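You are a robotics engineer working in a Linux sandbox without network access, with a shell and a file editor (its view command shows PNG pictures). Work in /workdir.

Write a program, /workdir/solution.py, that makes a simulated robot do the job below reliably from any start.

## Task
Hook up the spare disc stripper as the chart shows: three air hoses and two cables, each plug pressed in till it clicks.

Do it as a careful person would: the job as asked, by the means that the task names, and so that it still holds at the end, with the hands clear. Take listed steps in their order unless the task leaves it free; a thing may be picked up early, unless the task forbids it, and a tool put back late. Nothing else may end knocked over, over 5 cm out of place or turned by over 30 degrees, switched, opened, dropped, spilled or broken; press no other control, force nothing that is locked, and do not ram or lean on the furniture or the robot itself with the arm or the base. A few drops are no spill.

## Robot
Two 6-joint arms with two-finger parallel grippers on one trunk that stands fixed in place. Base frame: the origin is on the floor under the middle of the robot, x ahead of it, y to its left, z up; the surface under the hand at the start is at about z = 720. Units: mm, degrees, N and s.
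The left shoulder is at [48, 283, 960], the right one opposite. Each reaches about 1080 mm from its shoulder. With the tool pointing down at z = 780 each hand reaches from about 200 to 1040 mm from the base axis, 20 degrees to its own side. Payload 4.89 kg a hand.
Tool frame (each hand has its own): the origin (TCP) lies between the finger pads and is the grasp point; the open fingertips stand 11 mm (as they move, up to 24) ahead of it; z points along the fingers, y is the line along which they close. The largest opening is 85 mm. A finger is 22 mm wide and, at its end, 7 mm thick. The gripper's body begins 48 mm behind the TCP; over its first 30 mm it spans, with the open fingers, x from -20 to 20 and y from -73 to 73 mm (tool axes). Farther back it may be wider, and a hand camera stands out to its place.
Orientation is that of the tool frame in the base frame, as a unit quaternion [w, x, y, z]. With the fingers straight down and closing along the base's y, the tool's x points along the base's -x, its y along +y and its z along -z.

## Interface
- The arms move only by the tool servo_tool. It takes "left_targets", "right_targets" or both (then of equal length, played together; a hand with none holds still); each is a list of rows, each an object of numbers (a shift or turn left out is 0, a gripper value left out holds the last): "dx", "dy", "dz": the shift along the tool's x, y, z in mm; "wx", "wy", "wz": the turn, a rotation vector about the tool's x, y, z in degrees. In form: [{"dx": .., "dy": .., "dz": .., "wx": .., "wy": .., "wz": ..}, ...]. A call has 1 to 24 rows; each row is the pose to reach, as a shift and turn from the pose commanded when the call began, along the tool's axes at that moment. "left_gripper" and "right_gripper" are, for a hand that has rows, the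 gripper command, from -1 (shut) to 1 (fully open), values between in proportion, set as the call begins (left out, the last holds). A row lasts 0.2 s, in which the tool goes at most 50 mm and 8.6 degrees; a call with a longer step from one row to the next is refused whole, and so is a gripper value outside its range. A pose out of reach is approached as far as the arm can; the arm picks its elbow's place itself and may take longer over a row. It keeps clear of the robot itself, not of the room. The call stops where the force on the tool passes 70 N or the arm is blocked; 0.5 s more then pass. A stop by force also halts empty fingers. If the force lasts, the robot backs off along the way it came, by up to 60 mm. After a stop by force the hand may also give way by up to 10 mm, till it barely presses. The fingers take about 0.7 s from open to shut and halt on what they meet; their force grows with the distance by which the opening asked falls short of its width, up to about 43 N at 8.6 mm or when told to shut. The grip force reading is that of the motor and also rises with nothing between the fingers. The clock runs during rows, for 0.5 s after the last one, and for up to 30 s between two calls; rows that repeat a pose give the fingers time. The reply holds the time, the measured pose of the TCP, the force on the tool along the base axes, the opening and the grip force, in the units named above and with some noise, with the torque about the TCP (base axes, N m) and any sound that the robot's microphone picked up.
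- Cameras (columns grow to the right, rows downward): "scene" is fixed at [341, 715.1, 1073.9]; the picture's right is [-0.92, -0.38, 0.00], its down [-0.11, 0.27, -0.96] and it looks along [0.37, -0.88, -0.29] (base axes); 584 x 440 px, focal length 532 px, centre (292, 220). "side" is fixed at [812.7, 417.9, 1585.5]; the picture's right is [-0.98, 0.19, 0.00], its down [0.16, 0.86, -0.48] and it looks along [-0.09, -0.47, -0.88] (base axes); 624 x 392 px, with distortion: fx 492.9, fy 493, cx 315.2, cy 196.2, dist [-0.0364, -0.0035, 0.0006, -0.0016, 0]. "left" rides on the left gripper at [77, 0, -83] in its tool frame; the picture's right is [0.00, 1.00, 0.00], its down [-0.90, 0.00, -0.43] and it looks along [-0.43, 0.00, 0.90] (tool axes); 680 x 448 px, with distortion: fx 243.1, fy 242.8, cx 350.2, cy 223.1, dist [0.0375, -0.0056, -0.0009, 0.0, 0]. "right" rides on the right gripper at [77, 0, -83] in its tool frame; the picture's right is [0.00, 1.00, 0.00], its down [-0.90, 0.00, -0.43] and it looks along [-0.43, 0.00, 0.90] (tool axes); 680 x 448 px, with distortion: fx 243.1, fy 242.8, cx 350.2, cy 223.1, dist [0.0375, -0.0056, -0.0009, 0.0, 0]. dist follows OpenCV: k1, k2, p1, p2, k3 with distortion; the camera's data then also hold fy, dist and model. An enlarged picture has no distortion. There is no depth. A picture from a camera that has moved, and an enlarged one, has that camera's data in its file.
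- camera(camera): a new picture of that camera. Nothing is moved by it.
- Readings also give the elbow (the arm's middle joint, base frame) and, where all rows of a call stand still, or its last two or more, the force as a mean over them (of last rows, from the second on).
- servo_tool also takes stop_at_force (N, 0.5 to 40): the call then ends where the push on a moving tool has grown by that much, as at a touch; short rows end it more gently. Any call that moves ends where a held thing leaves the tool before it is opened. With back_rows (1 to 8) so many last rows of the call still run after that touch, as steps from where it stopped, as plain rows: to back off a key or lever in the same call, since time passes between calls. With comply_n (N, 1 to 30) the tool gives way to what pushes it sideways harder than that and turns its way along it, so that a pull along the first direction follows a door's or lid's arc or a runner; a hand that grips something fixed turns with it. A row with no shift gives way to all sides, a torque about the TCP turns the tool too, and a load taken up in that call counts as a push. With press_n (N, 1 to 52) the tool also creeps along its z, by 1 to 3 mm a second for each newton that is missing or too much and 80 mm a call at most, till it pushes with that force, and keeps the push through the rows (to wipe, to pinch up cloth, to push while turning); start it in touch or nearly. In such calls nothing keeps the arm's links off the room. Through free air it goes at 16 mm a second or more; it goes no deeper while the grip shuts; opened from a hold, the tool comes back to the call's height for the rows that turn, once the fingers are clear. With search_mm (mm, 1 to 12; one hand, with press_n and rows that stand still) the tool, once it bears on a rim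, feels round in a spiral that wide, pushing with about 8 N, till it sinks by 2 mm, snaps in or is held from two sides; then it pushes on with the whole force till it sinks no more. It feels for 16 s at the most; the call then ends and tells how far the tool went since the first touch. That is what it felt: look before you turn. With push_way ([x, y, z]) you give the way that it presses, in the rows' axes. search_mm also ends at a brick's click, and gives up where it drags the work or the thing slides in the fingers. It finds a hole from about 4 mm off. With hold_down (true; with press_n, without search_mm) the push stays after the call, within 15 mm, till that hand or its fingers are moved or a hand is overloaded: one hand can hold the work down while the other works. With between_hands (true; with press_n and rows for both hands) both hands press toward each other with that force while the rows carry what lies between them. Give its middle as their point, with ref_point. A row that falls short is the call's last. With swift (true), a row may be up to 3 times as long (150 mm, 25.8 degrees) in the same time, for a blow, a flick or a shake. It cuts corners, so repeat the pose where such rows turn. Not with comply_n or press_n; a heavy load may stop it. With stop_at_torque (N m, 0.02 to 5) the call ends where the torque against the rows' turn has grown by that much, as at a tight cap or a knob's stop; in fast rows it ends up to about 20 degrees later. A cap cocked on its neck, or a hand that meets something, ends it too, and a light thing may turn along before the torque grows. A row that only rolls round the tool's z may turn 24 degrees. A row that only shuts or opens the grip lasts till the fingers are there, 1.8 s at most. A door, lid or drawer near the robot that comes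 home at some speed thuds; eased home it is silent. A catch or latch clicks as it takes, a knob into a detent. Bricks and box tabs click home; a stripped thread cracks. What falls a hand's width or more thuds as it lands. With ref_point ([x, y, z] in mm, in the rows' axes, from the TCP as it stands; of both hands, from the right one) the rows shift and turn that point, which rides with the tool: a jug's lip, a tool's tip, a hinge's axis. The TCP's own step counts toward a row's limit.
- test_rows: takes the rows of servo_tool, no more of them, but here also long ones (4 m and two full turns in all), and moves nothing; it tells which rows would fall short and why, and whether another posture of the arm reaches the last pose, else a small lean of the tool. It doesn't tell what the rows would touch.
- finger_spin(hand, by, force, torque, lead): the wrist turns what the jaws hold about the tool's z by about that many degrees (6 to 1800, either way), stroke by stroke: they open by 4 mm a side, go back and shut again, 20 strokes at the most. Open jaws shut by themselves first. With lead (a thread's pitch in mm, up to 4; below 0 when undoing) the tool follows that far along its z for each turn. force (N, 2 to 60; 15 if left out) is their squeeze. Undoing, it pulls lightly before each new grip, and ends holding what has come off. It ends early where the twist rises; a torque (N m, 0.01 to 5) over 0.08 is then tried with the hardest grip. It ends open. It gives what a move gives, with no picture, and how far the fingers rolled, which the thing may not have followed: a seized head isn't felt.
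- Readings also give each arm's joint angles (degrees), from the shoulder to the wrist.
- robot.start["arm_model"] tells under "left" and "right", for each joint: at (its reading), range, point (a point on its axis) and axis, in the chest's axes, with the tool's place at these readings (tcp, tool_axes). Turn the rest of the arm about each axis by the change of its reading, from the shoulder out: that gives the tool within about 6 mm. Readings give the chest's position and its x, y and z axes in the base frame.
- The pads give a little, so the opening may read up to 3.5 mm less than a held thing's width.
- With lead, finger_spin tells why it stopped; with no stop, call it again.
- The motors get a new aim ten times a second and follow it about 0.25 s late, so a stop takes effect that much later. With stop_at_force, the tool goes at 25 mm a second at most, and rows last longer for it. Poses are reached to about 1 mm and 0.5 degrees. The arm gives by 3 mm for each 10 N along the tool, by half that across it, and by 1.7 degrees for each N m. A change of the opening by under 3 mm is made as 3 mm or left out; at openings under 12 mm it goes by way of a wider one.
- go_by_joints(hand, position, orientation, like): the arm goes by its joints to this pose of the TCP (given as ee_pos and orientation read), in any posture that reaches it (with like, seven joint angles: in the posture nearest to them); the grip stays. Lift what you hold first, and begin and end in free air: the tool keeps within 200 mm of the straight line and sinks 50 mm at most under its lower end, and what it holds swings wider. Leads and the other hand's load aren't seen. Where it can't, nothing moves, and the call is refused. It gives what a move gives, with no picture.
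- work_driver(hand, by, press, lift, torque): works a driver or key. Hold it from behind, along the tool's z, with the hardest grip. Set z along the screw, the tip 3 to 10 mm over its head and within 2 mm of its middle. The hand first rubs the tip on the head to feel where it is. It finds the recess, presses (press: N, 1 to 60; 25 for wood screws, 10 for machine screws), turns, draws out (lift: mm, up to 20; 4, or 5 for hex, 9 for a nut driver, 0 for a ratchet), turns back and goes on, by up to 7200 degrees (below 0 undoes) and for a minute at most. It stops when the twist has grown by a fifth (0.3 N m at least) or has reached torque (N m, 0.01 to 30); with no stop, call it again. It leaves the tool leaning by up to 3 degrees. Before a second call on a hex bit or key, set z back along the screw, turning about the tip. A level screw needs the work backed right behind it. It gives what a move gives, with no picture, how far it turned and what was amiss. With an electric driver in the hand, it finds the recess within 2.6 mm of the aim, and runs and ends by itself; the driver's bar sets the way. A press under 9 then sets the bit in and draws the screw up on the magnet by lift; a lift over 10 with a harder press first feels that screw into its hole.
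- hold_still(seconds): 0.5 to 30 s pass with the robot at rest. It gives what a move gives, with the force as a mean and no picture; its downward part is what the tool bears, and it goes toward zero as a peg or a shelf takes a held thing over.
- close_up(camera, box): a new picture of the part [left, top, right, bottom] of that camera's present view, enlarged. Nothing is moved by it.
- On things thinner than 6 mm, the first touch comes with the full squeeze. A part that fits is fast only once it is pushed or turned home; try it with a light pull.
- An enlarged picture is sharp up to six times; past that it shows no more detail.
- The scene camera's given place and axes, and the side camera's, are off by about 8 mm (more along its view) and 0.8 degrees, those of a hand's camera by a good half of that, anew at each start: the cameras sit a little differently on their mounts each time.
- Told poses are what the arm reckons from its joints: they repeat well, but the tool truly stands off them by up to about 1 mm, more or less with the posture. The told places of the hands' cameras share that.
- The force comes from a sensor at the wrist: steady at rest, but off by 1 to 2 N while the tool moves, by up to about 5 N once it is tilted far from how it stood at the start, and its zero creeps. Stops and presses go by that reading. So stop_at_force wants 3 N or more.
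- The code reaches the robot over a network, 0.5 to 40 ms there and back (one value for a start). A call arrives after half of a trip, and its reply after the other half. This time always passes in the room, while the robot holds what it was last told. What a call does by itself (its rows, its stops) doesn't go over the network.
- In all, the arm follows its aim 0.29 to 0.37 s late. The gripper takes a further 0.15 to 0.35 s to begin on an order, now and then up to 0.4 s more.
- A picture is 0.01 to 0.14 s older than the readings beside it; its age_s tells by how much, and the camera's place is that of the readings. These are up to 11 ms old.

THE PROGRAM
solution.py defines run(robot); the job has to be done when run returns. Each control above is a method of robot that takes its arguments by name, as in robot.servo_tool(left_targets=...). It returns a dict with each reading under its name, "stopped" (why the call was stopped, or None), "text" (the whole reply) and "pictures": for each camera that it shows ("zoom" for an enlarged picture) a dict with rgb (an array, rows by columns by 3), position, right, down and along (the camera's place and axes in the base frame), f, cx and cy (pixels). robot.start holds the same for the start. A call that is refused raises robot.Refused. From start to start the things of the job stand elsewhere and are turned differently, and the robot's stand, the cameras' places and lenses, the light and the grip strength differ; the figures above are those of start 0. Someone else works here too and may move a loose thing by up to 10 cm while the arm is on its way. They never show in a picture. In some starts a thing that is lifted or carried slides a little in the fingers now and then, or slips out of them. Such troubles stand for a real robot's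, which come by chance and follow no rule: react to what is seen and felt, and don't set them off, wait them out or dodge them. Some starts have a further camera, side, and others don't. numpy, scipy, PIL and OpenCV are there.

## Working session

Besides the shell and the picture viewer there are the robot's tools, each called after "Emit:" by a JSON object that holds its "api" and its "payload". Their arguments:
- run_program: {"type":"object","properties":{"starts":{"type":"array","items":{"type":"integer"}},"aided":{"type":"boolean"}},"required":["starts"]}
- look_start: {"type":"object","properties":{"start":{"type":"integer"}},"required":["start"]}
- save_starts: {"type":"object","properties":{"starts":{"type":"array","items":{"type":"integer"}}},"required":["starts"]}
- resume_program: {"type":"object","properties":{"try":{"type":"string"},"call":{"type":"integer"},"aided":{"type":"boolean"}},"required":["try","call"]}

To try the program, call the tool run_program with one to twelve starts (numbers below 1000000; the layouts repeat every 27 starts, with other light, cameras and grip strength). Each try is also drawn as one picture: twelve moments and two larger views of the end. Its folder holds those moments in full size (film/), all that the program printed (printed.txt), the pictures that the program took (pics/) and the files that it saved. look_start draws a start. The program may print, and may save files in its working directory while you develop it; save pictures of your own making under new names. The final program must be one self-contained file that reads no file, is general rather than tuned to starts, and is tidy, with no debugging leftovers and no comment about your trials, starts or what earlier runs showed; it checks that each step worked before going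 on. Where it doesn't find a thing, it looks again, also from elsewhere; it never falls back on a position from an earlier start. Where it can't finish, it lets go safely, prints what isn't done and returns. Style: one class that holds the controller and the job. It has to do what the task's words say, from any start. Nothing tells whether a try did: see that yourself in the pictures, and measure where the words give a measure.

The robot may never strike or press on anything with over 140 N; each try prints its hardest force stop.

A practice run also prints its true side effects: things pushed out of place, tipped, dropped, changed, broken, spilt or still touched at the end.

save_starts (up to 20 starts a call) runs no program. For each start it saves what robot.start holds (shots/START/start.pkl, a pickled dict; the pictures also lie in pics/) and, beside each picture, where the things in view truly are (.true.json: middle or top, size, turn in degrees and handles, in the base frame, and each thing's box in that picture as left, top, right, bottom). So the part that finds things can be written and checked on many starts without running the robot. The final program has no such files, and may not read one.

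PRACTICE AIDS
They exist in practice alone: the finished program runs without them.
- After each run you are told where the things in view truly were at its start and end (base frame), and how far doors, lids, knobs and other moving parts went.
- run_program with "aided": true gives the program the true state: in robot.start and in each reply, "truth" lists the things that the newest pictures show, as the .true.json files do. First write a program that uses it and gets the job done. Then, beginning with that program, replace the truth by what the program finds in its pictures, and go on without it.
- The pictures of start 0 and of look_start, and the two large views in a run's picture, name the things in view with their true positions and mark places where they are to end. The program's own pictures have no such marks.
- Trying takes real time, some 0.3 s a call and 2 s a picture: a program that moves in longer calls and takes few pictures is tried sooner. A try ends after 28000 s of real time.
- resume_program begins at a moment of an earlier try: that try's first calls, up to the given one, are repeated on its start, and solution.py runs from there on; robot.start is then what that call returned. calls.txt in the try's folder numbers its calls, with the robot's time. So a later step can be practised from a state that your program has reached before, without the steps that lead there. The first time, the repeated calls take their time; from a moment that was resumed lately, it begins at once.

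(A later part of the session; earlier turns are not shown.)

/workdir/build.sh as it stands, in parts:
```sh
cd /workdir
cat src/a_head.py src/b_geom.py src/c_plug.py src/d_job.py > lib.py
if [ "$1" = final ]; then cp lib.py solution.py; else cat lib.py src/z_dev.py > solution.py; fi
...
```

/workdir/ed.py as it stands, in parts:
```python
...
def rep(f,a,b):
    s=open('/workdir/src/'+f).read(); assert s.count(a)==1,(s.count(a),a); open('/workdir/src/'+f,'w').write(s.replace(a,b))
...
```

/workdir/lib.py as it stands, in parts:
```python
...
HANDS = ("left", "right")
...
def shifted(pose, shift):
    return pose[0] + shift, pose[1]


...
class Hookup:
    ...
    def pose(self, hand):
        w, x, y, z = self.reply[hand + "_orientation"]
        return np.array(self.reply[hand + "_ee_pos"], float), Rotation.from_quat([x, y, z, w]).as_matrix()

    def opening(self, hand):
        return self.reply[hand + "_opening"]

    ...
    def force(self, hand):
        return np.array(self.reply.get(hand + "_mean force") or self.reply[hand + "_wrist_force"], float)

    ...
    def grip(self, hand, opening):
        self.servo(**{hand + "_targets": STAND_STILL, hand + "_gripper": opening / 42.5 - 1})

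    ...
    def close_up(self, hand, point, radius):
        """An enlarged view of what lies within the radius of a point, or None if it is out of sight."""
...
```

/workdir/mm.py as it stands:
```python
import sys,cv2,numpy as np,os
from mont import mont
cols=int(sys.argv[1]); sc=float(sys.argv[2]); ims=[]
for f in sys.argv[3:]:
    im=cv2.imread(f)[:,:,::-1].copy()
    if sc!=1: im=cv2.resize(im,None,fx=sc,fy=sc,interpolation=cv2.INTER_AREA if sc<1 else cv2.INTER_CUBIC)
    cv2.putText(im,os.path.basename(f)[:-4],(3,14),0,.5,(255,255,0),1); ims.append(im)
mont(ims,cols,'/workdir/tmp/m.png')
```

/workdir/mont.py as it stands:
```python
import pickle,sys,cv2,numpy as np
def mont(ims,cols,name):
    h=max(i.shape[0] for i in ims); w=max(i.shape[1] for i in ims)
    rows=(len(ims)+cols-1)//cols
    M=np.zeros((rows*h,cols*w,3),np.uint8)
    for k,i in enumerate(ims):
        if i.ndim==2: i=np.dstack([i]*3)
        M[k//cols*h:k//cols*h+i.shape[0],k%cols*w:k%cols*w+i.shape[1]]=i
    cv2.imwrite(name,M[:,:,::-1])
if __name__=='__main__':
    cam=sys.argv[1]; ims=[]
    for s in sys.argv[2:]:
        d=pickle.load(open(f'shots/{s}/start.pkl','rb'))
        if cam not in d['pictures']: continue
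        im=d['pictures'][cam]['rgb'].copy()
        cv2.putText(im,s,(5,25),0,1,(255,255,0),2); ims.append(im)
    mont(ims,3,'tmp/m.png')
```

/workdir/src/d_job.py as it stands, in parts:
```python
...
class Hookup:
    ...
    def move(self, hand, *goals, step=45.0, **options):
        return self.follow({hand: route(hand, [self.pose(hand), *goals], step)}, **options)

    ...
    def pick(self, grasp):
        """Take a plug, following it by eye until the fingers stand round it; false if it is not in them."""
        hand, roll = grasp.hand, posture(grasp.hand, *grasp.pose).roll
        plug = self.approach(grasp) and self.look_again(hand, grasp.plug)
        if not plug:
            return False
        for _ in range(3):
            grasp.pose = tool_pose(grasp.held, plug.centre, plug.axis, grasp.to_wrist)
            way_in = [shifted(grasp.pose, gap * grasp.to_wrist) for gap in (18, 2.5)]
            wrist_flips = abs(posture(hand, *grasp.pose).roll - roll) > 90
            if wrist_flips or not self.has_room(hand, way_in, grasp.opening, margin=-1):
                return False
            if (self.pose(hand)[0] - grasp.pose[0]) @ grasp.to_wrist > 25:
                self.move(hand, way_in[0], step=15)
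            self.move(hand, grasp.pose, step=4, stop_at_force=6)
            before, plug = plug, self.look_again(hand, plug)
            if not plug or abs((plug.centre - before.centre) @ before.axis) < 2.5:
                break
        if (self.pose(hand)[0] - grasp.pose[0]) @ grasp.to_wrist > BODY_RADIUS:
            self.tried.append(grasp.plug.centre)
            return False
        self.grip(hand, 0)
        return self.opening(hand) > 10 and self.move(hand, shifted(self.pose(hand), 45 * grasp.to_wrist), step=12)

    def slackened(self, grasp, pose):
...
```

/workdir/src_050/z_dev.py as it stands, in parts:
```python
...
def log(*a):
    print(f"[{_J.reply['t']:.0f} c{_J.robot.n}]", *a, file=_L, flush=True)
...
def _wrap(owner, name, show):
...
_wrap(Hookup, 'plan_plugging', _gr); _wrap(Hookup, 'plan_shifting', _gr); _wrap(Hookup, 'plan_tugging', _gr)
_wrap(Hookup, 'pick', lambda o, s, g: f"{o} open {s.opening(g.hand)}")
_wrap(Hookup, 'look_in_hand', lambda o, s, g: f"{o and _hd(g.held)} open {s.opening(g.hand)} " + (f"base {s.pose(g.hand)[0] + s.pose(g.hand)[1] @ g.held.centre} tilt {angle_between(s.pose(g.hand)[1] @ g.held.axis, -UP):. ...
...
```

View /workdir/tmp/m.png

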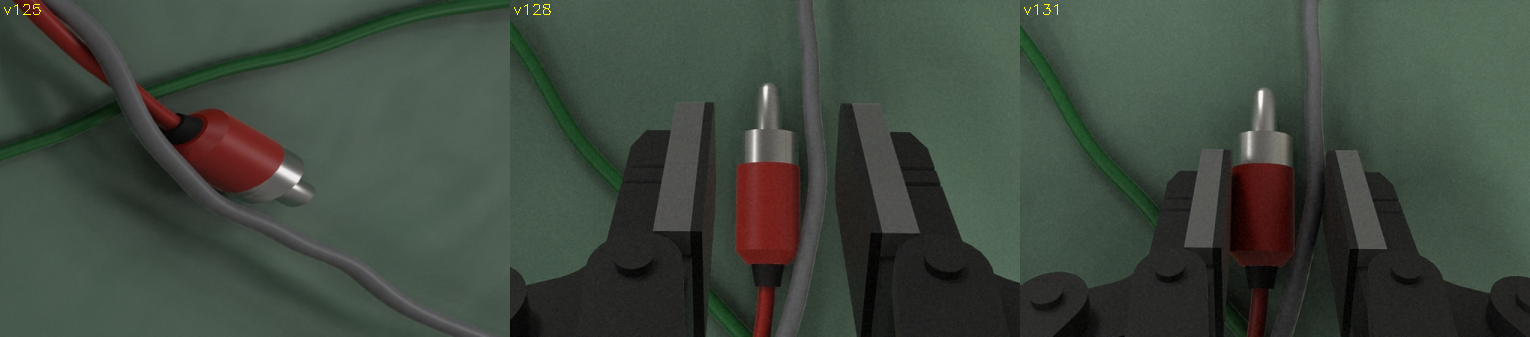

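```bash
cd /workdir && cat runs/0[1-5]*/log.txt | grep -o "pick \(True\|False\) open [0-9.]*" | awk '{b=($4<1.2)?"0":($4<10)?"1-10":($4<14.5)?"10-14.5":($4<16.2)?"14.5-16.2":($4<18)?"16.2-18":($4<21)?"18-21":"open"; c[$2" "b]++} END{for(k in c) print k,c[k]}' | sort; grep -c CAUGHT runs/0[1-5]*/log.txt | grep -v ":0" | tr '\n' ' '; grep "pick [A-Za-z]* open \([1-9]\.\|1[6-9]\.\|20\.\)" runs/0[1-5]*/log.txt | cut -c6-80
```

```text
False 0 24
False 1-10 9
False 10-14.5 1
False open 132
True 10-14.5 9
True 14.5-16.2 1081
True 16.2-18 1
runs/017_start26/log.txt:1 runs/028_start37/log.txt:1 runs/055_start691796/log.txt:1 runs/056_start691796/log.txt:1 011_start0/log.txt:[191 c108] pick False open 3.9 (0.1s)
016_start11/log.txt:[2510 c3464] pick False open 2.3 (0.4s)
016_start11/log.txt:[2562 c3505] pick False open 3.0 (0.7s)
016_start5/log.txt:[217 c147] pick False open 6.8 (0.4s)
016_start7/log.txt:[386 c236] pick True open 16.4 (0.3s)
016_start7/log.txt:[1325 c959] pick False open 3.6 (0.4s)
048_start344421/log.txt:[368 c244] pick False open 3.2 (0.5s)
050_start236708/log.txt:[281 c168] pick False open 2.3 (0.4s)
050_start680794/log.txt:[412 c224] pick False open 2.9 (0.4s)
050_start691796/log.txt:[205 c132] pick False open 5.2 (0.3s)
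```

```bash
cd /workdir && ls runs/048_start344421/state_* runs/050_start236708/state_* | xargs -n1 basename | tr '\n' ' '; python3 - <<'E'
code='''
hand=min(HANDS,key=lambda h:self.pose(h)[0][2])
for o in (17,12,0):
    self.grip(hand,o); log("asked",o,"open",self.opening(hand),self.reply[hand+"_finger_force"],self.force(hand))
    p,a=self.pose(hand); self.close_up(hand,p+25*a[:,2],35)
'''
open('resume.cfg','w').write(repr([dict(state=f'{r}_start{s}/state_18.pkl',call=c,start=s,code=code) for r,s,c in (('050',691796,131),('048',344421,243),('050',680794,223),('050',236708,167))]))
E
```

```text
state_123.pkl state_151.pkl state_18.pkl state_192.pkl state_227.pkl state_249.pkl state_289.pkl state_316.pkl state_351.pkl state_380.pkl state_423.pkl state_458.pkl state_500.pkl state_526.pkl state_563.pkl state_59.pkl state_90.pkl state_102.pkl state_129.pkl state_155.pkl state_171.pkl state_18.pkl state_191.pkl state_218.pkl state_243.pkl state_263.pkl state_317.pkl state_342.pkl state_370.pkl state_395.pkl state_45.pkl state_70.pkl state_90.pkl 
```

Emit:
{"api": "save_starts", "payload": {"starts": [236708]}}

```text
shots/236708: start.pkl, pics/000_scene.true.json, pics/000_right.true.json, pics/000_left.true.json, pics/000_side.true.json
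```

Emit:
{"api": "resume_program", "payload": {"try": "050_start691796", "call": 131}}

```text
start 691796: the program ran to its end; ended at 203 s after 0 calls; force stops 0; side effects: sr red a is still touched; sr grey is still touched; picture: runs/059_start691796/film.png
truly, at the start (base frame, mm): blue hose middle [583.0, 13.0, 723.0]; blue hose plug middle [584.0, 183.0, 728.0], turned -1.0 degrees; blue hose plug middle [582.0, -157.0, 728.0], turned 180.0 degrees; red hose middle [790.0, -70.0, 723.0]; red hose plug middle [773.0, 113.0, 728.0], turned 1.0 degrees; red hose plug middle [806.0, -252.0, 728.0], turned -179.0 degrees; green hose middle [818.0, 74.0, 723.0]; green hose plug middle [821.0, 246.0, 728.0], turned 159.0 degrees; green hose plug middle [851.0, -103.0, 728.0], turned 3.0 degrees; grey cable middle [798.0, 71.0, 728.0]; grey cable plug middle [874.0, 249.0, 728.0], turned 150.0 degrees; grey cable plug middle [773.0, -121.0, 728.0], turned -2.0 degrees; yellow cable middle [959.0, 84.0, 723.0]; yellow cable plug middle [957.0, 239.0, 728.0], turned -177.0 degrees; yellow cable plug middle [961.0, -71.0, 728.0], turned -8.0 degrees
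truly, at the end (base frame, mm): blue hose middle [678.0, 173.0, 782.0]; blue hose plug middle [698.0, 174.0, 763.0], turned 14.0 degrees; blue hose plug middle [676.0, 250.0, 757.0], turned 166.0 degrees; red hose middle [766.0, 12.0, 757.0]; red hose plug middle [845.0, 155.0, 728.0], turned 155.0 degrees; red hose plug middle [698.0, -32.0, 765.0], turned 166.0 degrees; green hose middle [844.0, 88.0, 723.0]; green hose plug middle [783.0, 264.0, 728.0], turned 19.0 degrees; green hose plug middle [900.0, -89.0, 728.0], turned -156.0 degrees; grey cable middle [839.0, 127.0, 730.0]; grey cable plug middle [924.0, 302.0, 728.0], turned -25.0 degrees; grey cable plug middle [774.0, -53.0, 728.0], turned 170.0 degrees; yellow cable middle [958.0, 83.0, 723.0]; yellow cable plug middle [955.0, 239.0, 728.0], turned 3.0 degrees; yellow cable plug middle [962.0, -72.0, 728.0], turned 1.0 degrees; hook-up chart middle [1097.0, 16.0, 853.0], turned -87.0 degrees
CRASH da>
    if cfg.get('code'): Hookup.run = lambda s: exec(cfg['code'], globals(), dict(self=s))
                                               ~~~~^^^^^^^^^^^^^^^^^^^^^^^^^^^^^^^^^^^^^^
  File "<string>", line 2, in <module>
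  File "<string>", line 2, in <lambda>
NameError: name 'self' is not defined
```

Emit:
{"api": "resume_program", "payload": {"try": "048_start344421", "call": 243}}

```text
start 344421: the program ran to its end; ended at 367 s after 0 calls; force stops 0; side effects: sr red is still touched; picture: runs/060_start344421/film.png
truly, at the start (base frame, mm): blue hose middle [592.0, 68.0, 723.0]; blue hose plug middle [602.0, 238.0, 728.0], turned -4.0 degrees; blue hose plug middle [581.0, -102.0, 728.0], turned 177.0 degrees; red hose middle [791.0, 99.0, 723.0]; red hose plug middle [783.0, 284.0, 728.0], turned -177.0 degrees; red hose plug middle [799.0, -86.0, 728.0], turned -23.0 degrees; green hose middle [826.0, 194.0, 723.0]; green hose plug middle [869.0, 374.0, 728.0], turned 167.0 degrees; green hose plug middle [785.0, 14.0, 728.0], turned -24.0 degrees; grey cable middle [917.0, 30.0, 726.0]; grey cable plug middle [991.0, 209.0, 728.0], turned 155.0 degrees; grey cable plug middle [881.0, -161.0, 728.0], turned -8.0 degrees; yellow cable middle [923.0, 135.0, 724.0]; yellow cable plug middle [902.0, 288.0, 728.0], turned -173.0 degrees; yellow cable plug middle [961.0, -15.0, 728.0], turned 15.0 degrees
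truly, at the end (base frame, mm): blue hose middle [722.0, 284.0, 783.0]; blue hose plug middle [676.0, 300.0, 757.0], turned 17.0 degrees; blue hose plug middle [698.0, 224.0, 763.0], turned 175.0 degrees; red hose middle [747.0, 88.0, 767.0]; red hose plug middle [698.0, 181.0, 763.0], turned -13.0 degrees; red hose plug middle [698.0, 18.0, 765.0], turned -168.0 degrees; green hose middle [858.0, 239.0, 723.0]; green hose plug middle [926.0, 411.0, 728.0], turned -23.0 degrees; green hose plug middle [800.0, 63.0, 728.0], turned 175.0 degrees; grey cable middle [933.0, 25.0, 724.0]; grey cable plug middle [994.0, 210.0, 728.0], turned 162.0 degrees; grey cable plug middle [884.0, -164.0, 728.0], turned -13.0 degrees; yellow cable middle [911.0, 131.0, 723.0]; yellow cable plug middle [876.0, 282.0, 728.0], turned -167.0 degrees; yellow cable plug middle [939.0, -21.0, 728.0], turned 8.0 degrees; hook-up chart middle [1114.0, 30.0, 853.0], turned -90.0 degrees
CRASH da>
    if cfg.get('code'): Hookup.run = lambda s: exec(cfg['code'], globals(), dict(self=s))
                                               ~~~~^^^^^^^^^^^^^^^^^^^^^^^^^^^^^^^^^^^^^^
  File "<string>", line 2, in <module>
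  File "<string>", line 2, in <lambda>
NameError: name 'self' is not defined
```

Emit:
{"api": "resume_program", "payload": {"try": "050_start680794", "call": 223}}

```text
start 680794: the program ran to its end; ended at 410 s after 0 calls; force stops 0; side effects: sr blue is still touched; sr green is still touched; picture: runs/061_start680794/film.png
truly, at the start (base frame, mm): blue hose middle [597.0, -113.0, 723.0]; blue hose plug middle [602.0, 57.0, 728.0], turned -1.0 degrees; blue hose plug middle [598.0, -284.0, 728.0], turned -177.0 degrees; red hose middle [807.0, -143.0, 723.0]; red hose plug middle [804.0, 42.0, 728.0], turned -177.0 degrees; red hose plug middle [813.0, -328.0, 728.0], turned 1.0 degrees; green hose middle [824.0, 76.0, 725.0]; green hose plug middle [818.0, 249.0, 728.0], turned 8.0 degrees; green hose plug middle [736.0, 8.0, 750.0], turned 44.0 degrees; grey cable middle [899.0, -21.0, 732.0]; grey cable plug middle [883.0, 171.0, 728.0], turned -163.0 degrees; grey cable plug middle [863.0, -210.0, 728.0], turned -23.0 degrees; yellow cable middle [906.0, -98.0, 723.0]; yellow cable plug middle [908.0, 57.0, 728.0], turned -7.0 degrees; yellow cable plug middle [904.0, -253.0, 728.0], turned -37.0 degrees
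truly, at the end (base frame, mm): blue hose middle [701.0, 147.0, 788.0]; blue hose plug middle [676.0, 200.0, 757.0], turned -152.0 degrees; blue hose plug middle [698.0, 124.0, 763.0], turned 164.0 degrees; red hose middle [755.0, 10.0, 749.0]; red hose plug middle [773.0, 182.0, 728.0], turned -175.0 degrees; red hose plug middle [698.0, -82.0, 765.0], turned -165.0 degrees; green hose middle [771.0, 201.0, 729.0]; green hose plug middle [723.0, 378.0, 728.0], turned 18.0 degrees; green hose plug middle [744.0, 31.0, 734.0], turned 137.0 degrees; grey cable middle [899.0, -21.0, 732.0]; grey cable plug middle [883.0, 171.0, 728.0], turned -163.0 degrees; grey cable plug middle [863.0, -210.0, 728.0], turned -23.0 degrees; yellow cable middle [906.0, -98.0, 723.0]; yellow cable plug middle [908.0, 57.0, 728.0], turned -7.0 degrees; yellow cable plug middle [904.0, -253.0, 728.0], turned -37.0 degrees; hook-up chart middle [1053.0, 39.0, 853.0], turned -92.0 degrees
CRASH da>
    if cfg.get('code'): Hookup.run = lambda s: exec(cfg['code'], globals(), dict(self=s))
                                               ~~~~^^^^^^^^^^^^^^^^^^^^^^^^^^^^^^^^^^^^^^
  File "<string>", line 2, in <module>
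  File "<string>", line 2, in <lambda>
NameError: name 'self' is not defined
```

Emit:
{"api": "resume_program", "payload": {"try": "050_start236708", "call": 167}}

```text
start 236708: the program ran to its end; ended at 279 s after 0 calls; force stops 0; side effects: none; picture: runs/062_start236708/film.png
truly, at the start (base frame, mm): blue hose middle [574.0, -67.0, 723.0]; blue hose plug middle [583.0, 102.0, 728.0], turned -4.0 degrees; blue hose plug middle [564.0, -237.0, 728.0], turned 177.0 degrees; red hose middle [792.0, -34.0, 723.0]; red hose plug middle [800.0, 151.0, 728.0], turned -4.0 degrees; red hose plug middle [780.0, -219.0, 728.0], turned 177.0 degrees; green hose middle [822.0, 40.0, 723.0]; green hose plug middle [815.0, 225.0, 728.0], turned -177.0 degrees; green hose plug middle [828.0, -145.0, 728.0], turned -177.0 degrees; grey cable middle [823.0, -226.0, 723.0]; grey cable plug middle [813.0, -31.0, 728.0], turned -175.0 degrees; grey cable plug middle [832.0, -421.0, 728.0], turned -173.0 degrees; yellow cable middle [922.0, -90.0, 723.0]; yellow cable plug middle [935.0, 64.0, 728.0], turned 177.0 degrees; yellow cable plug middle [909.0, -245.0, 728.0], turned -14.0 degrees
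truly, at the end (base frame, mm): blue hose middle [682.0, 70.0, 783.0]; blue hose plug middle [698.0, 74.0, 763.0], turned 2.0 degrees; blue hose plug middle [676.0, 150.0, 757.0], turned 165.0 degrees; red hose middle [712.0, -61.0, 795.0]; red hose plug middle [698.0, -132.0, 765.0], turned 11.0 degrees; red hose plug middle [698.0, 32.0, 763.0], turned -76.0 degrees; green hose middle [791.0, 40.0, 723.0]; green hose plug middle [769.0, 225.0, 728.0], turned -170.0 degrees; green hose plug middle [808.0, -145.0, 728.0], turned 9.0 degrees; grey cable middle [803.0, -223.0, 723.0]; grey cable plug middle [796.0, -27.0, 728.0], turned -84.0 degrees; grey cable plug middle [806.0, -418.0, 728.0], turned -55.0 degrees; yellow cable middle [922.0, -90.0, 723.0]; yellow cable plug middle [935.0, 64.0, 728.0], turned 177.0 degrees; yellow cable plug middle [909.0, -245.0, 728.0], turned -14.0 degrees; hook-up chart middle [1103.0, -8.0, 853.0], turned -91.0 degrees
CRASH da>
    if cfg.get('code'): Hookup.run = lambda s: exec(cfg['code'], globals(), dict(self=s))
                                               ~~~~^^^^^^^^^^^^^^^^^^^^^^^^^^^^^^^^^^^^^^
  File "<string>", line 2, in <module>
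  File "<string>", line 2, in <lambda>
NameError: name 'self' is not defined
```

```bash
cd /workdir; F=""; for R in $(ls runs | tail -4); do echo == $R; cut -c1-150 runs/$R/log.txt; F="$F $(ls runs/$R/v*.png)"; done; python3 mm.py 3 0.55 $F
```

```text
== 059_start691796
[203 c131] Traceback (most recent call last):
  File "solution.py", line 1564, in run
    _J.run()
    ~~~~~~^^
  File "solution.py", line 1562, in <lambda>
    if cfg.get('code'): Hookup.run = lambda s: exec(cfg['code'], globals(), dict(self=s))
                                               ~~~~^^^^^^^^^^^^^^^^^^^^^^^^^^^^^^^^^^^^^^
  File "<string>", line 2, in <module>
  File "<string>", line 2, in <lambda>
NameError: name 'self' is not defined

[203 c131] END ['A', 'AIR', 'B', 'COIL', 'EYE', 'IN', 'OPEN', 'OUT', 'P', 'SHUT'] real 0
== 060_start344421
[367 c243] Traceback (most recent call last):
  File "solution.py", line 1564, in run
    _J.run()
    ~~~~~~^^
  File "solution.py", line 1562, in <lambda>
    if cfg.get('code'): Hookup.run = lambda s: exec(cfg['code'], globals(), dict(self=s))
                                               ~~~~^^^^^^^^^^^^^^^^^^^^^^^^^^^^^^^^^^^^^^
  File "<string>", line 2, in <module>
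  File "<string>", line 2, in <lambda>
NameError: name 'self' is not defined

[367 c243] END ['A', 'AIR', 'B', 'COIL', 'EYE', 'IN', 'OPEN', 'OUT', 'P', 'SHUT'] real 0
== 061_start680794
[410 c223] Traceback (most recent call last):
  File "solution.py", line 1564, in run
    _J.run()
    ~~~~~~^^
  File "solution.py", line 1562, in <lambda>
    if cfg.get('code'): Hookup.run = lambda s: exec(cfg['code'], globals(), dict(self=s))
                                               ~~~~^^^^^^^^^^^^^^^^^^^^^^^^^^^^^^^^^^^^^^
  File "<string>", line 2, in <module>
  File "<string>", line 2, in <lambda>
NameError: name 'self' is not defined

[410 c223] END ['A', 'AIR', 'B', 'COIL', 'EYE', 'IN', 'OPEN', 'OUT', 'P', 'SHUT'] real 0
== 062_start236708
[279 c167] Traceback (most recent call last):
  File "solution.py", line 1564, in run
    _J.run()
    ~~~~~~^^
  File "solution.py", line 1562, in <lambda>
    if cfg.get('code'): Hookup.run = lambda s: exec(cfg['code'], globals(), dict(self=s))
                                               ~~~~^^^^^^^^^^^^^^^^^^^^^^^^^^^^^^^^^^^^^^
  File "<string>", line 2, in <module>
  File "<string>", line 2, in <lambda>
NameError: name 'self' is not defined

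[279 c167] END ['A', 'AIR', 'B', 'COIL', 'EYE', 'IN', 'OPEN', 'OUT', 'P', 'SHUT'] real 0ls: cannot access 'runs/059_start691796/v*.png': No such file or directory
ls: cannot access 'runs/060_start344421/v*.png': No such file or directory
ls: cannot access 'runs/061_start680794/v*.png': No such file or directory
ls: cannot access 'runs/062_start236708/v*.png': No such file or directory
Traceback (most recent call last):
  File "/workdir/mm.py", line 8, in <module>
    mont(ims,cols,'/workdir/tmp/m.png')
    ~~~~^^^^^^^^^^^^^^^^^^^^^^^^^^^^^^^
  File "/workdir/mont.py", line 3, in mont
    h=max(i.shape[0] for i in ims); w=max(i.shape[1] for i in ims)
ValueError: max() iterable argument is empty
```

View /workdir/tmp/m.png

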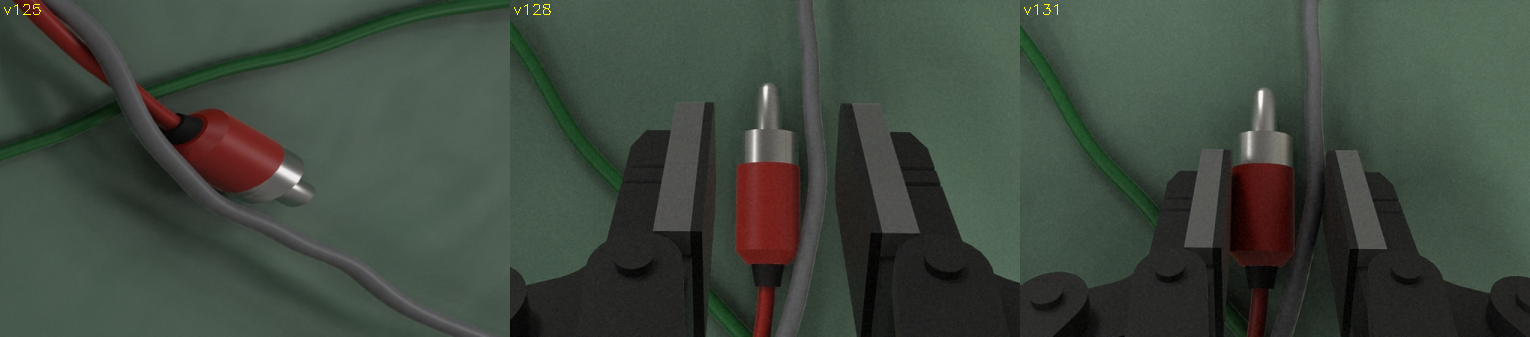

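```bash
cd /workdir && sed -i "s/exec(cfg\['code'\], globals(), dict(self=s))/exec(cfg['code'], dict(globals(), self=s))/" src/z_dev.py && sh build.sh
```

```text
1475 lines
```

Emit:
{"api": "resume_program", "payload": {"try": "050_start691796", "call": 131}}

```text
start 691796: the program ran to its end; ended at 210 s after 6 calls; force stops 0; side effects: sr red a is still touched; sr grey is still touched; picture: runs/063_start691796/film.png
truly, at the start (base frame, mm): blue hose middle [583.0, 13.0, 723.0]; blue hose plug middle [584.0, 183.0, 728.0], turned -1.0 degrees; blue hose plug middle [582.0, -157.0, 728.0], turned 180.0 degrees; red hose middle [790.0, -70.0, 723.0]; red hose plug middle [773.0, 113.0, 728.0], turned 1.0 degrees; red hose plug middle [806.0, -252.0, 728.0], turned -179.0 degrees; green hose middle [818.0, 74.0, 723.0]; green hose plug middle [821.0, 246.0, 728.0], turned 159.0 degrees; green hose plug middle [851.0, -103.0, 728.0], turned 3.0 degrees; grey cable middle [798.0, 71.0, 728.0]; grey cable plug middle [874.0, 249.0, 728.0], turned 150.0 degrees; grey cable plug middle [773.0, -121.0, 728.0], turned -2.0 degrees; yellow cable middle [959.0, 84.0, 723.0]; yellow cable plug middle [957.0, 239.0, 728.0], turned -177.0 degrees; yellow cable plug middle [961.0, -71.0, 728.0], turned -8.0 degrees
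truly, at the end (base frame, mm): blue hose middle [678.0, 173.0, 782.0]; blue hose plug middle [698.0, 174.0, 763.0], turned 14.0 degrees; blue hose plug middle [676.0, 250.0, 757.0], turned 166.0 degrees; red hose middle [767.0, 11.0, 757.0]; red hose plug middle [849.0, 153.0, 727.0], turned 157.0 degrees; red hose plug middle [698.0, -32.0, 765.0], turned 166.0 degrees; green hose middle [844.0, 88.0, 723.0]; green hose plug middle [784.0, 264.0, 728.0], turned -11.0 degrees; green hose plug middle [903.0, -88.0, 728.0], turned 12.0 degrees; grey cable middle [838.0, 127.0, 733.0]; grey cable plug middle [924.0, 302.0, 728.0], turned -30.0 degrees; grey cable plug middle [774.0, -55.0, 728.0], turned 170.0 degrees; yellow cable middle [958.0, 83.0, 723.0]; yellow cable plug middle [955.0, 239.0, 728.0], turned 3.0 degrees; yellow cable plug middle [962.0, -72.0, 728.0], turned 1.0 degrees; hook-up chart middle [1097.0, 16.0, 853.0], turned -87.0 degrees
```

Emit:
{"api": "resume_program", "payload": {"try": "048_start344421", "call": 243}}

```text
start 344421: the program ran to its end; ended at 378 s after 6 calls; force stops 0; side effects: sr green b is still touched; sr red is still touched; picture: runs/064_start344421/film.png
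truly, at the start (base frame, mm): blue hose middle [592.0, 68.0, 723.0]; blue hose plug middle [602.0, 238.0, 728.0], turned -4.0 degrees; blue hose plug middle [581.0, -102.0, 728.0], turned 177.0 degrees; red hose middle [791.0, 99.0, 723.0]; red hose plug middle [783.0, 284.0, 728.0], turned -177.0 degrees; red hose plug middle [799.0, -86.0, 728.0], turned -23.0 degrees; green hose middle [826.0, 194.0, 723.0]; green hose plug middle [869.0, 374.0, 728.0], turned 167.0 degrees; green hose plug middle [785.0, 14.0, 728.0], turned -24.0 degrees; grey cable middle [917.0, 30.0, 726.0]; grey cable plug middle [991.0, 209.0, 728.0], turned 155.0 degrees; grey cable plug middle [881.0, -161.0, 728.0], turned -8.0 degrees; yellow cable middle [923.0, 135.0, 724.0]; yellow cable plug middle [902.0, 288.0, 728.0], turned -173.0 degrees; yellow cable plug middle [961.0, -15.0, 728.0], turned 15.0 degrees
truly, at the end (base frame, mm): blue hose middle [722.0, 284.0, 783.0]; blue hose plug middle [676.0, 300.0, 757.0], turned 17.0 degrees; blue hose plug middle [698.0, 224.0, 763.0], turned 175.0 degrees; red hose middle [748.0, 87.0, 764.0]; red hose plug middle [698.0, 181.0, 763.0], turned -13.0 degrees; red hose plug middle [698.0, 18.0, 765.0], turned -168.0 degrees; green hose middle [859.0, 239.0, 724.0]; green hose plug middle [927.0, 411.0, 728.0], turned 158.0 degrees; green hose plug middle [798.0, 65.0, 732.0], turned -23.0 degrees; grey cable middle [933.0, 25.0, 724.0]; grey cable plug middle [994.0, 210.0, 728.0], turned 162.0 degrees; grey cable plug middle [884.0, -164.0, 728.0], turned -13.0 degrees; yellow cable middle [911.0, 131.0, 723.0]; yellow cable plug middle [878.0, 283.0, 728.0], turned -170.0 degrees; yellow cable plug middle [939.0, -21.0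, 728.0], turned 8.0 degrees; hook-up chart middle [1114.0, 30.0, 853.0], turned -90.0 degrees
```

Emit:
{"api": "resume_program", "payload": {"try": "050_start680794", "call": 223}}

```text
start 680794: the program ran to its end; ended at 416 s after 6 calls; force stops 1, the hardest at 70 N; side effects: sr red a is still touched; sr green is still touched; picture: runs/065_start680794/film.png
truly, at the start (base frame, mm): blue hose middle [597.0, -113.0, 723.0]; blue hose plug middle [602.0, 57.0, 728.0], turned -1.0 degrees; blue hose plug middle [598.0, -284.0, 728.0], turned -177.0 degrees; red hose middle [807.0, -143.0, 723.0]; red hose plug middle [804.0, 42.0, 728.0], turned -177.0 degrees; red hose plug middle [813.0, -328.0, 728.0], turned 1.0 degrees; green hose middle [824.0, 76.0, 725.0]; green hose plug middle [818.0, 249.0, 728.0], turned 8.0 degrees; green hose plug middle [736.0, 8.0, 750.0], turned 44.0 degrees; grey cable middle [899.0, -21.0, 732.0]; grey cable plug middle [883.0, 171.0, 728.0], turned -163.0 degrees; grey cable plug middle [863.0, -210.0, 728.0], turned -23.0 degrees; yellow cable middle [906.0, -98.0, 723.0]; yellow cable plug middle [908.0, 57.0, 728.0], turned -7.0 degrees; yellow cable plug middle [904.0, -253.0, 728.0], turned -37.0 degrees
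truly, at the end (base frame, mm): blue hose middle [701.0, 146.0, 788.0]; blue hose plug middle [676.0, 200.0, 757.0], turned -152.0 degrees; blue hose plug middle [698.0, 124.0, 763.0], turned 164.0 degrees; red hose middle [756.0, 15.0, 751.0]; red hose plug middle [784.0, 189.0, 727.0], turned -178.0 degrees; red hose plug middle [698.0, -82.0, 765.0], turned -165.0 degrees; green hose middle [770.0, 201.0, 730.0]; green hose plug middle [734.0, 382.0, 728.0], turned 15.0 degrees; green hose plug middle [748.0, 32.0, 734.0], turned 136.0 degrees; grey cable middle [899.0, -21.0, 732.0]; grey cable plug middle [883.0, 171.0, 728.0], turned -163.0 degrees; grey cable plug middle [863.0, -210.0, 728.0], turned -23.0 degrees; yellow cable middle [906.0, -98.0, 723.0]; yellow cable plug middle [908.0, 57.0, 728.0], turned -7.0 degrees; yellow cable plug middle [904.0, -253.0, 728.0], turned -37.0 degrees; hook-up chart middle [1053.0, 39.0, 853.0], turned -92.0 degrees
```

Emit:
{"api": "resume_program", "payload": {"try": "050_start236708", "call": 167}}

```text
start 236708: the program ran to its end; ended at 288 s after 6 calls; force stops 0; side effects: sr green b is still touched; sr grey is still touched; picture: runs/066_start236708/film.png
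truly, at the start (base frame, mm): blue hose middle [574.0, -67.0, 723.0]; blue hose plug middle [583.0, 102.0, 728.0], turned -4.0 degrees; blue hose plug middle [564.0, -237.0, 728.0], turned 177.0 degrees; red hose middle [792.0, -34.0, 723.0]; red hose plug middle [800.0, 151.0, 728.0], turned -4.0 degrees; red hose plug middle [780.0, -219.0, 728.0], turned 177.0 degrees; green hose middle [822.0, 40.0, 723.0]; green hose plug middle [815.0, 225.0, 728.0], turned -177.0 degrees; green hose plug middle [828.0, -145.0, 728.0], turned -177.0 degrees; grey cable middle [823.0, -226.0, 723.0]; grey cable plug middle [813.0, -31.0, 728.0], turned -175.0 degrees; grey cable plug middle [832.0, -421.0, 728.0], turned -173.0 degrees; yellow cable middle [922.0, -90.0, 723.0]; yellow cable plug middle [935.0, 64.0, 728.0], turned 177.0 degrees; yellow cable plug middle [909.0, -245.0, 728.0], turned -14.0 degrees
truly, at the end (base frame, mm): blue hose middle [682.0, 70.0, 783.0]; blue hose plug middle [698.0, 74.0, 763.0], turned 2.0 degrees; blue hose plug middle [676.0, 150.0, 757.0], turned 165.0 degrees; red hose middle [712.0, -61.0, 795.0]; red hose plug middle [698.0, -132.0, 765.0], turned 11.0 degrees; red hose plug middle [698.0, 32.0, 763.0], turned -76.0 degrees; green hose middle [793.0, 32.0, 724.0]; green hose plug middle [770.0, 216.0, 728.0], turned -166.0 degrees; green hose plug middle [813.0, -153.0, 728.0], turned -53.0 degrees; grey cable middle [796.0, -221.0, 724.0]; grey cable plug middle [790.0, -28.0, 728.0], turned -165.0 degrees; grey cable plug middle [807.0, -415.0, 728.0], turned 8.0 degrees; yellow cable middle [922.0, -90.0, 723.0]; yellow cable plug middle [935.0, 64.0, 728.0], turned 177.0 degrees; yellow cable plug middle [909.0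, -245.0, 728.0], turned -14.0 degrees; hook-up chart middle [1103.0, -8.0, 853.0], turned -91.0 degrees
```

```bash
cd /workdir; F=""; for R in $(ls runs | tail -4); do echo == $R; cut -c1-150 runs/$R/log.txt | grep -v END | head -6; F="$F $(ls runs/$R/v*.png)"; done; python3 mm.py 3 0.55 $F
```

```text
== 063_start691796
[205 c132] asked 17 open 18.8 7.0 [-1.1 -2.4  0.2]
[208 c134] asked 12 open 15.2 11.8 [-0.6 -2.2  4.2]
[210 c136] asked 0 open 15.2 32.3 [ 0.2 -1.8  7.1]
== 064_start344421
[368 c244] asked 17 open 18.4 7.5 [1.  0.4 2.6]
[374 c246] asked 12 open 16.8 19.8 [0.9 0.1 2.2]
[378 c248] asked 0 open 15.2 42.5 [1.1 0.4 2.8]
== 065_start680794
[412 c224] asked 17 open 18.7 6.0 [ 1.9 -0.4  2.1]
[415 c226] asked 12 open 14.3 7.4 [ 5.9 -0.7  5.4]
[415 c228]     servo left {} [777.7, 170.8, 758.7] [-0.1, 1.4, 13.9] open 9.1 stopped in row 1 (left hand): the force on the tool passed its limit at 
[416 c228] asked 0 open 9.1 0.1 [-1.8  0.9 35.1]
== 066_start236708
[280 c168] asked 17 open 17.6 0.0 [-1.3 -1.4  0.3]
[286 c170] asked 12 open 16.4 13.5 [-1.  -1.3  0.2]
[288 c172] asked 0 open 15.5 33.0 [-0.6 -1.1  2.1]
```

View /workdir/tmp/m.png

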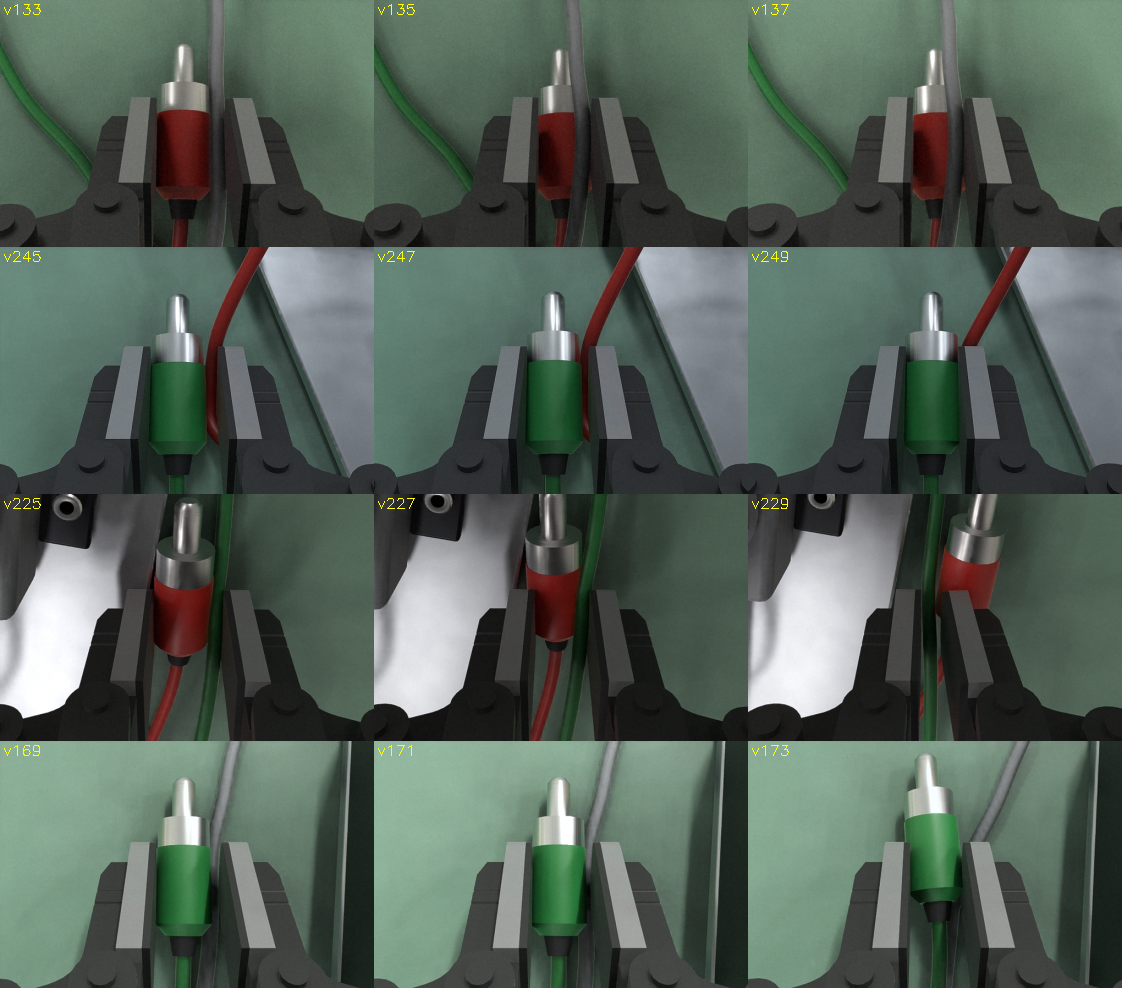

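```bash
cd /workdir && python3 - <<'E'
from ed import *
rep('d_job.py','''        self.grip(hand, 0)
        return self.opening(hand) > 10 and self.move(hand, shifted(self.pose(hand), 45 * grasp.to_wrist), step=12)
''','''        return self.close_on_plug(hand) and self.move(hand, shifted(self.pose(hand), 45 * grasp.to_wrist), step=12)

    def close_on_plug(self, hand):
        """Shut the fingers on a plug, gently where a lead is wedged beside it; false if they do not get it."""
        self.grip(hand, 17)
        if self.opening(hand) > 18:
            self.grip(hand, 12.5)
            if not 14.8 < self.opening(hand) < 17.2:
                return False
        self.grip(hand, 0)
        return self.opening(hand) > 10
''')
rep('z_dev.py',"_wrap(Hookup, 'pick',","_wrap(Hookup, 'grip', lambda o, s, h, w: f'{w} reads {s.opening(h)} force {s.reply[h + \"_finger_force\"]}' if 0 < w < 20 else None)\n_wrap(Hookup, 'pick',")
E
sh build.sh; cat hic.py
```

```text
1484 lines
import sys,re
# prints only the unusual lines of the logs
for run in sys.argv[1:]:
    print('==',run); last=''
    for l in open(f'runs/{run}/log.txt'):
        l=l.rstrip(); s=re.sub(r'\s+',' ',re.sub(r'\.0\b|\([0-9.]*s\)$|,','',l))
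        w=l.split(); k=w[2] if len(w)>2 and l[:1]=='[' else ''
        odd=False
        if k=='find_plugs': odd=l.split('TRUE')[0].count("'[")<int(w[4]); fp=s
        if k=='plan_plugging':
            last=s; odd=w[3]=='None'
            if odd: print(fp[:170])
        if k in('plan_drawing','plan_shifting','plan_tugging','carry','END','sweep','Traceback','unplug','touchdown_pose','haul'): odd=True
        if k=='pick' and w[3]!='True': odd=True; print(last[:150])
        if k=='insert': odd=w[3]!='True'
        if k=='find_chart': odd=w[3]=='None'
        if k=='look_in_hand':
            m=re.search(r'tilt ([0-9.]+)',l); odd=not m or 'CAUGHT' in l or 8<float(m[1])<45
        if k=='servo': odd="['heard: snap']" not in l or 'press_n' in l or 'stopped' in l
        if k=='measure_standing': odd=w[-2]=='None' or abs(float(w[-2])+0.5)>1.4
        if k=='inspect': odd=w[3]!='{}' or l.count("'")!=20
        if l and l[0]!='[': odd=True
        if odd: print(s.replace('stopped in row','row').replace('; the commanded pose is now the','').replace(': the force on the tool changed by as much as was asked','F')[:170])
```

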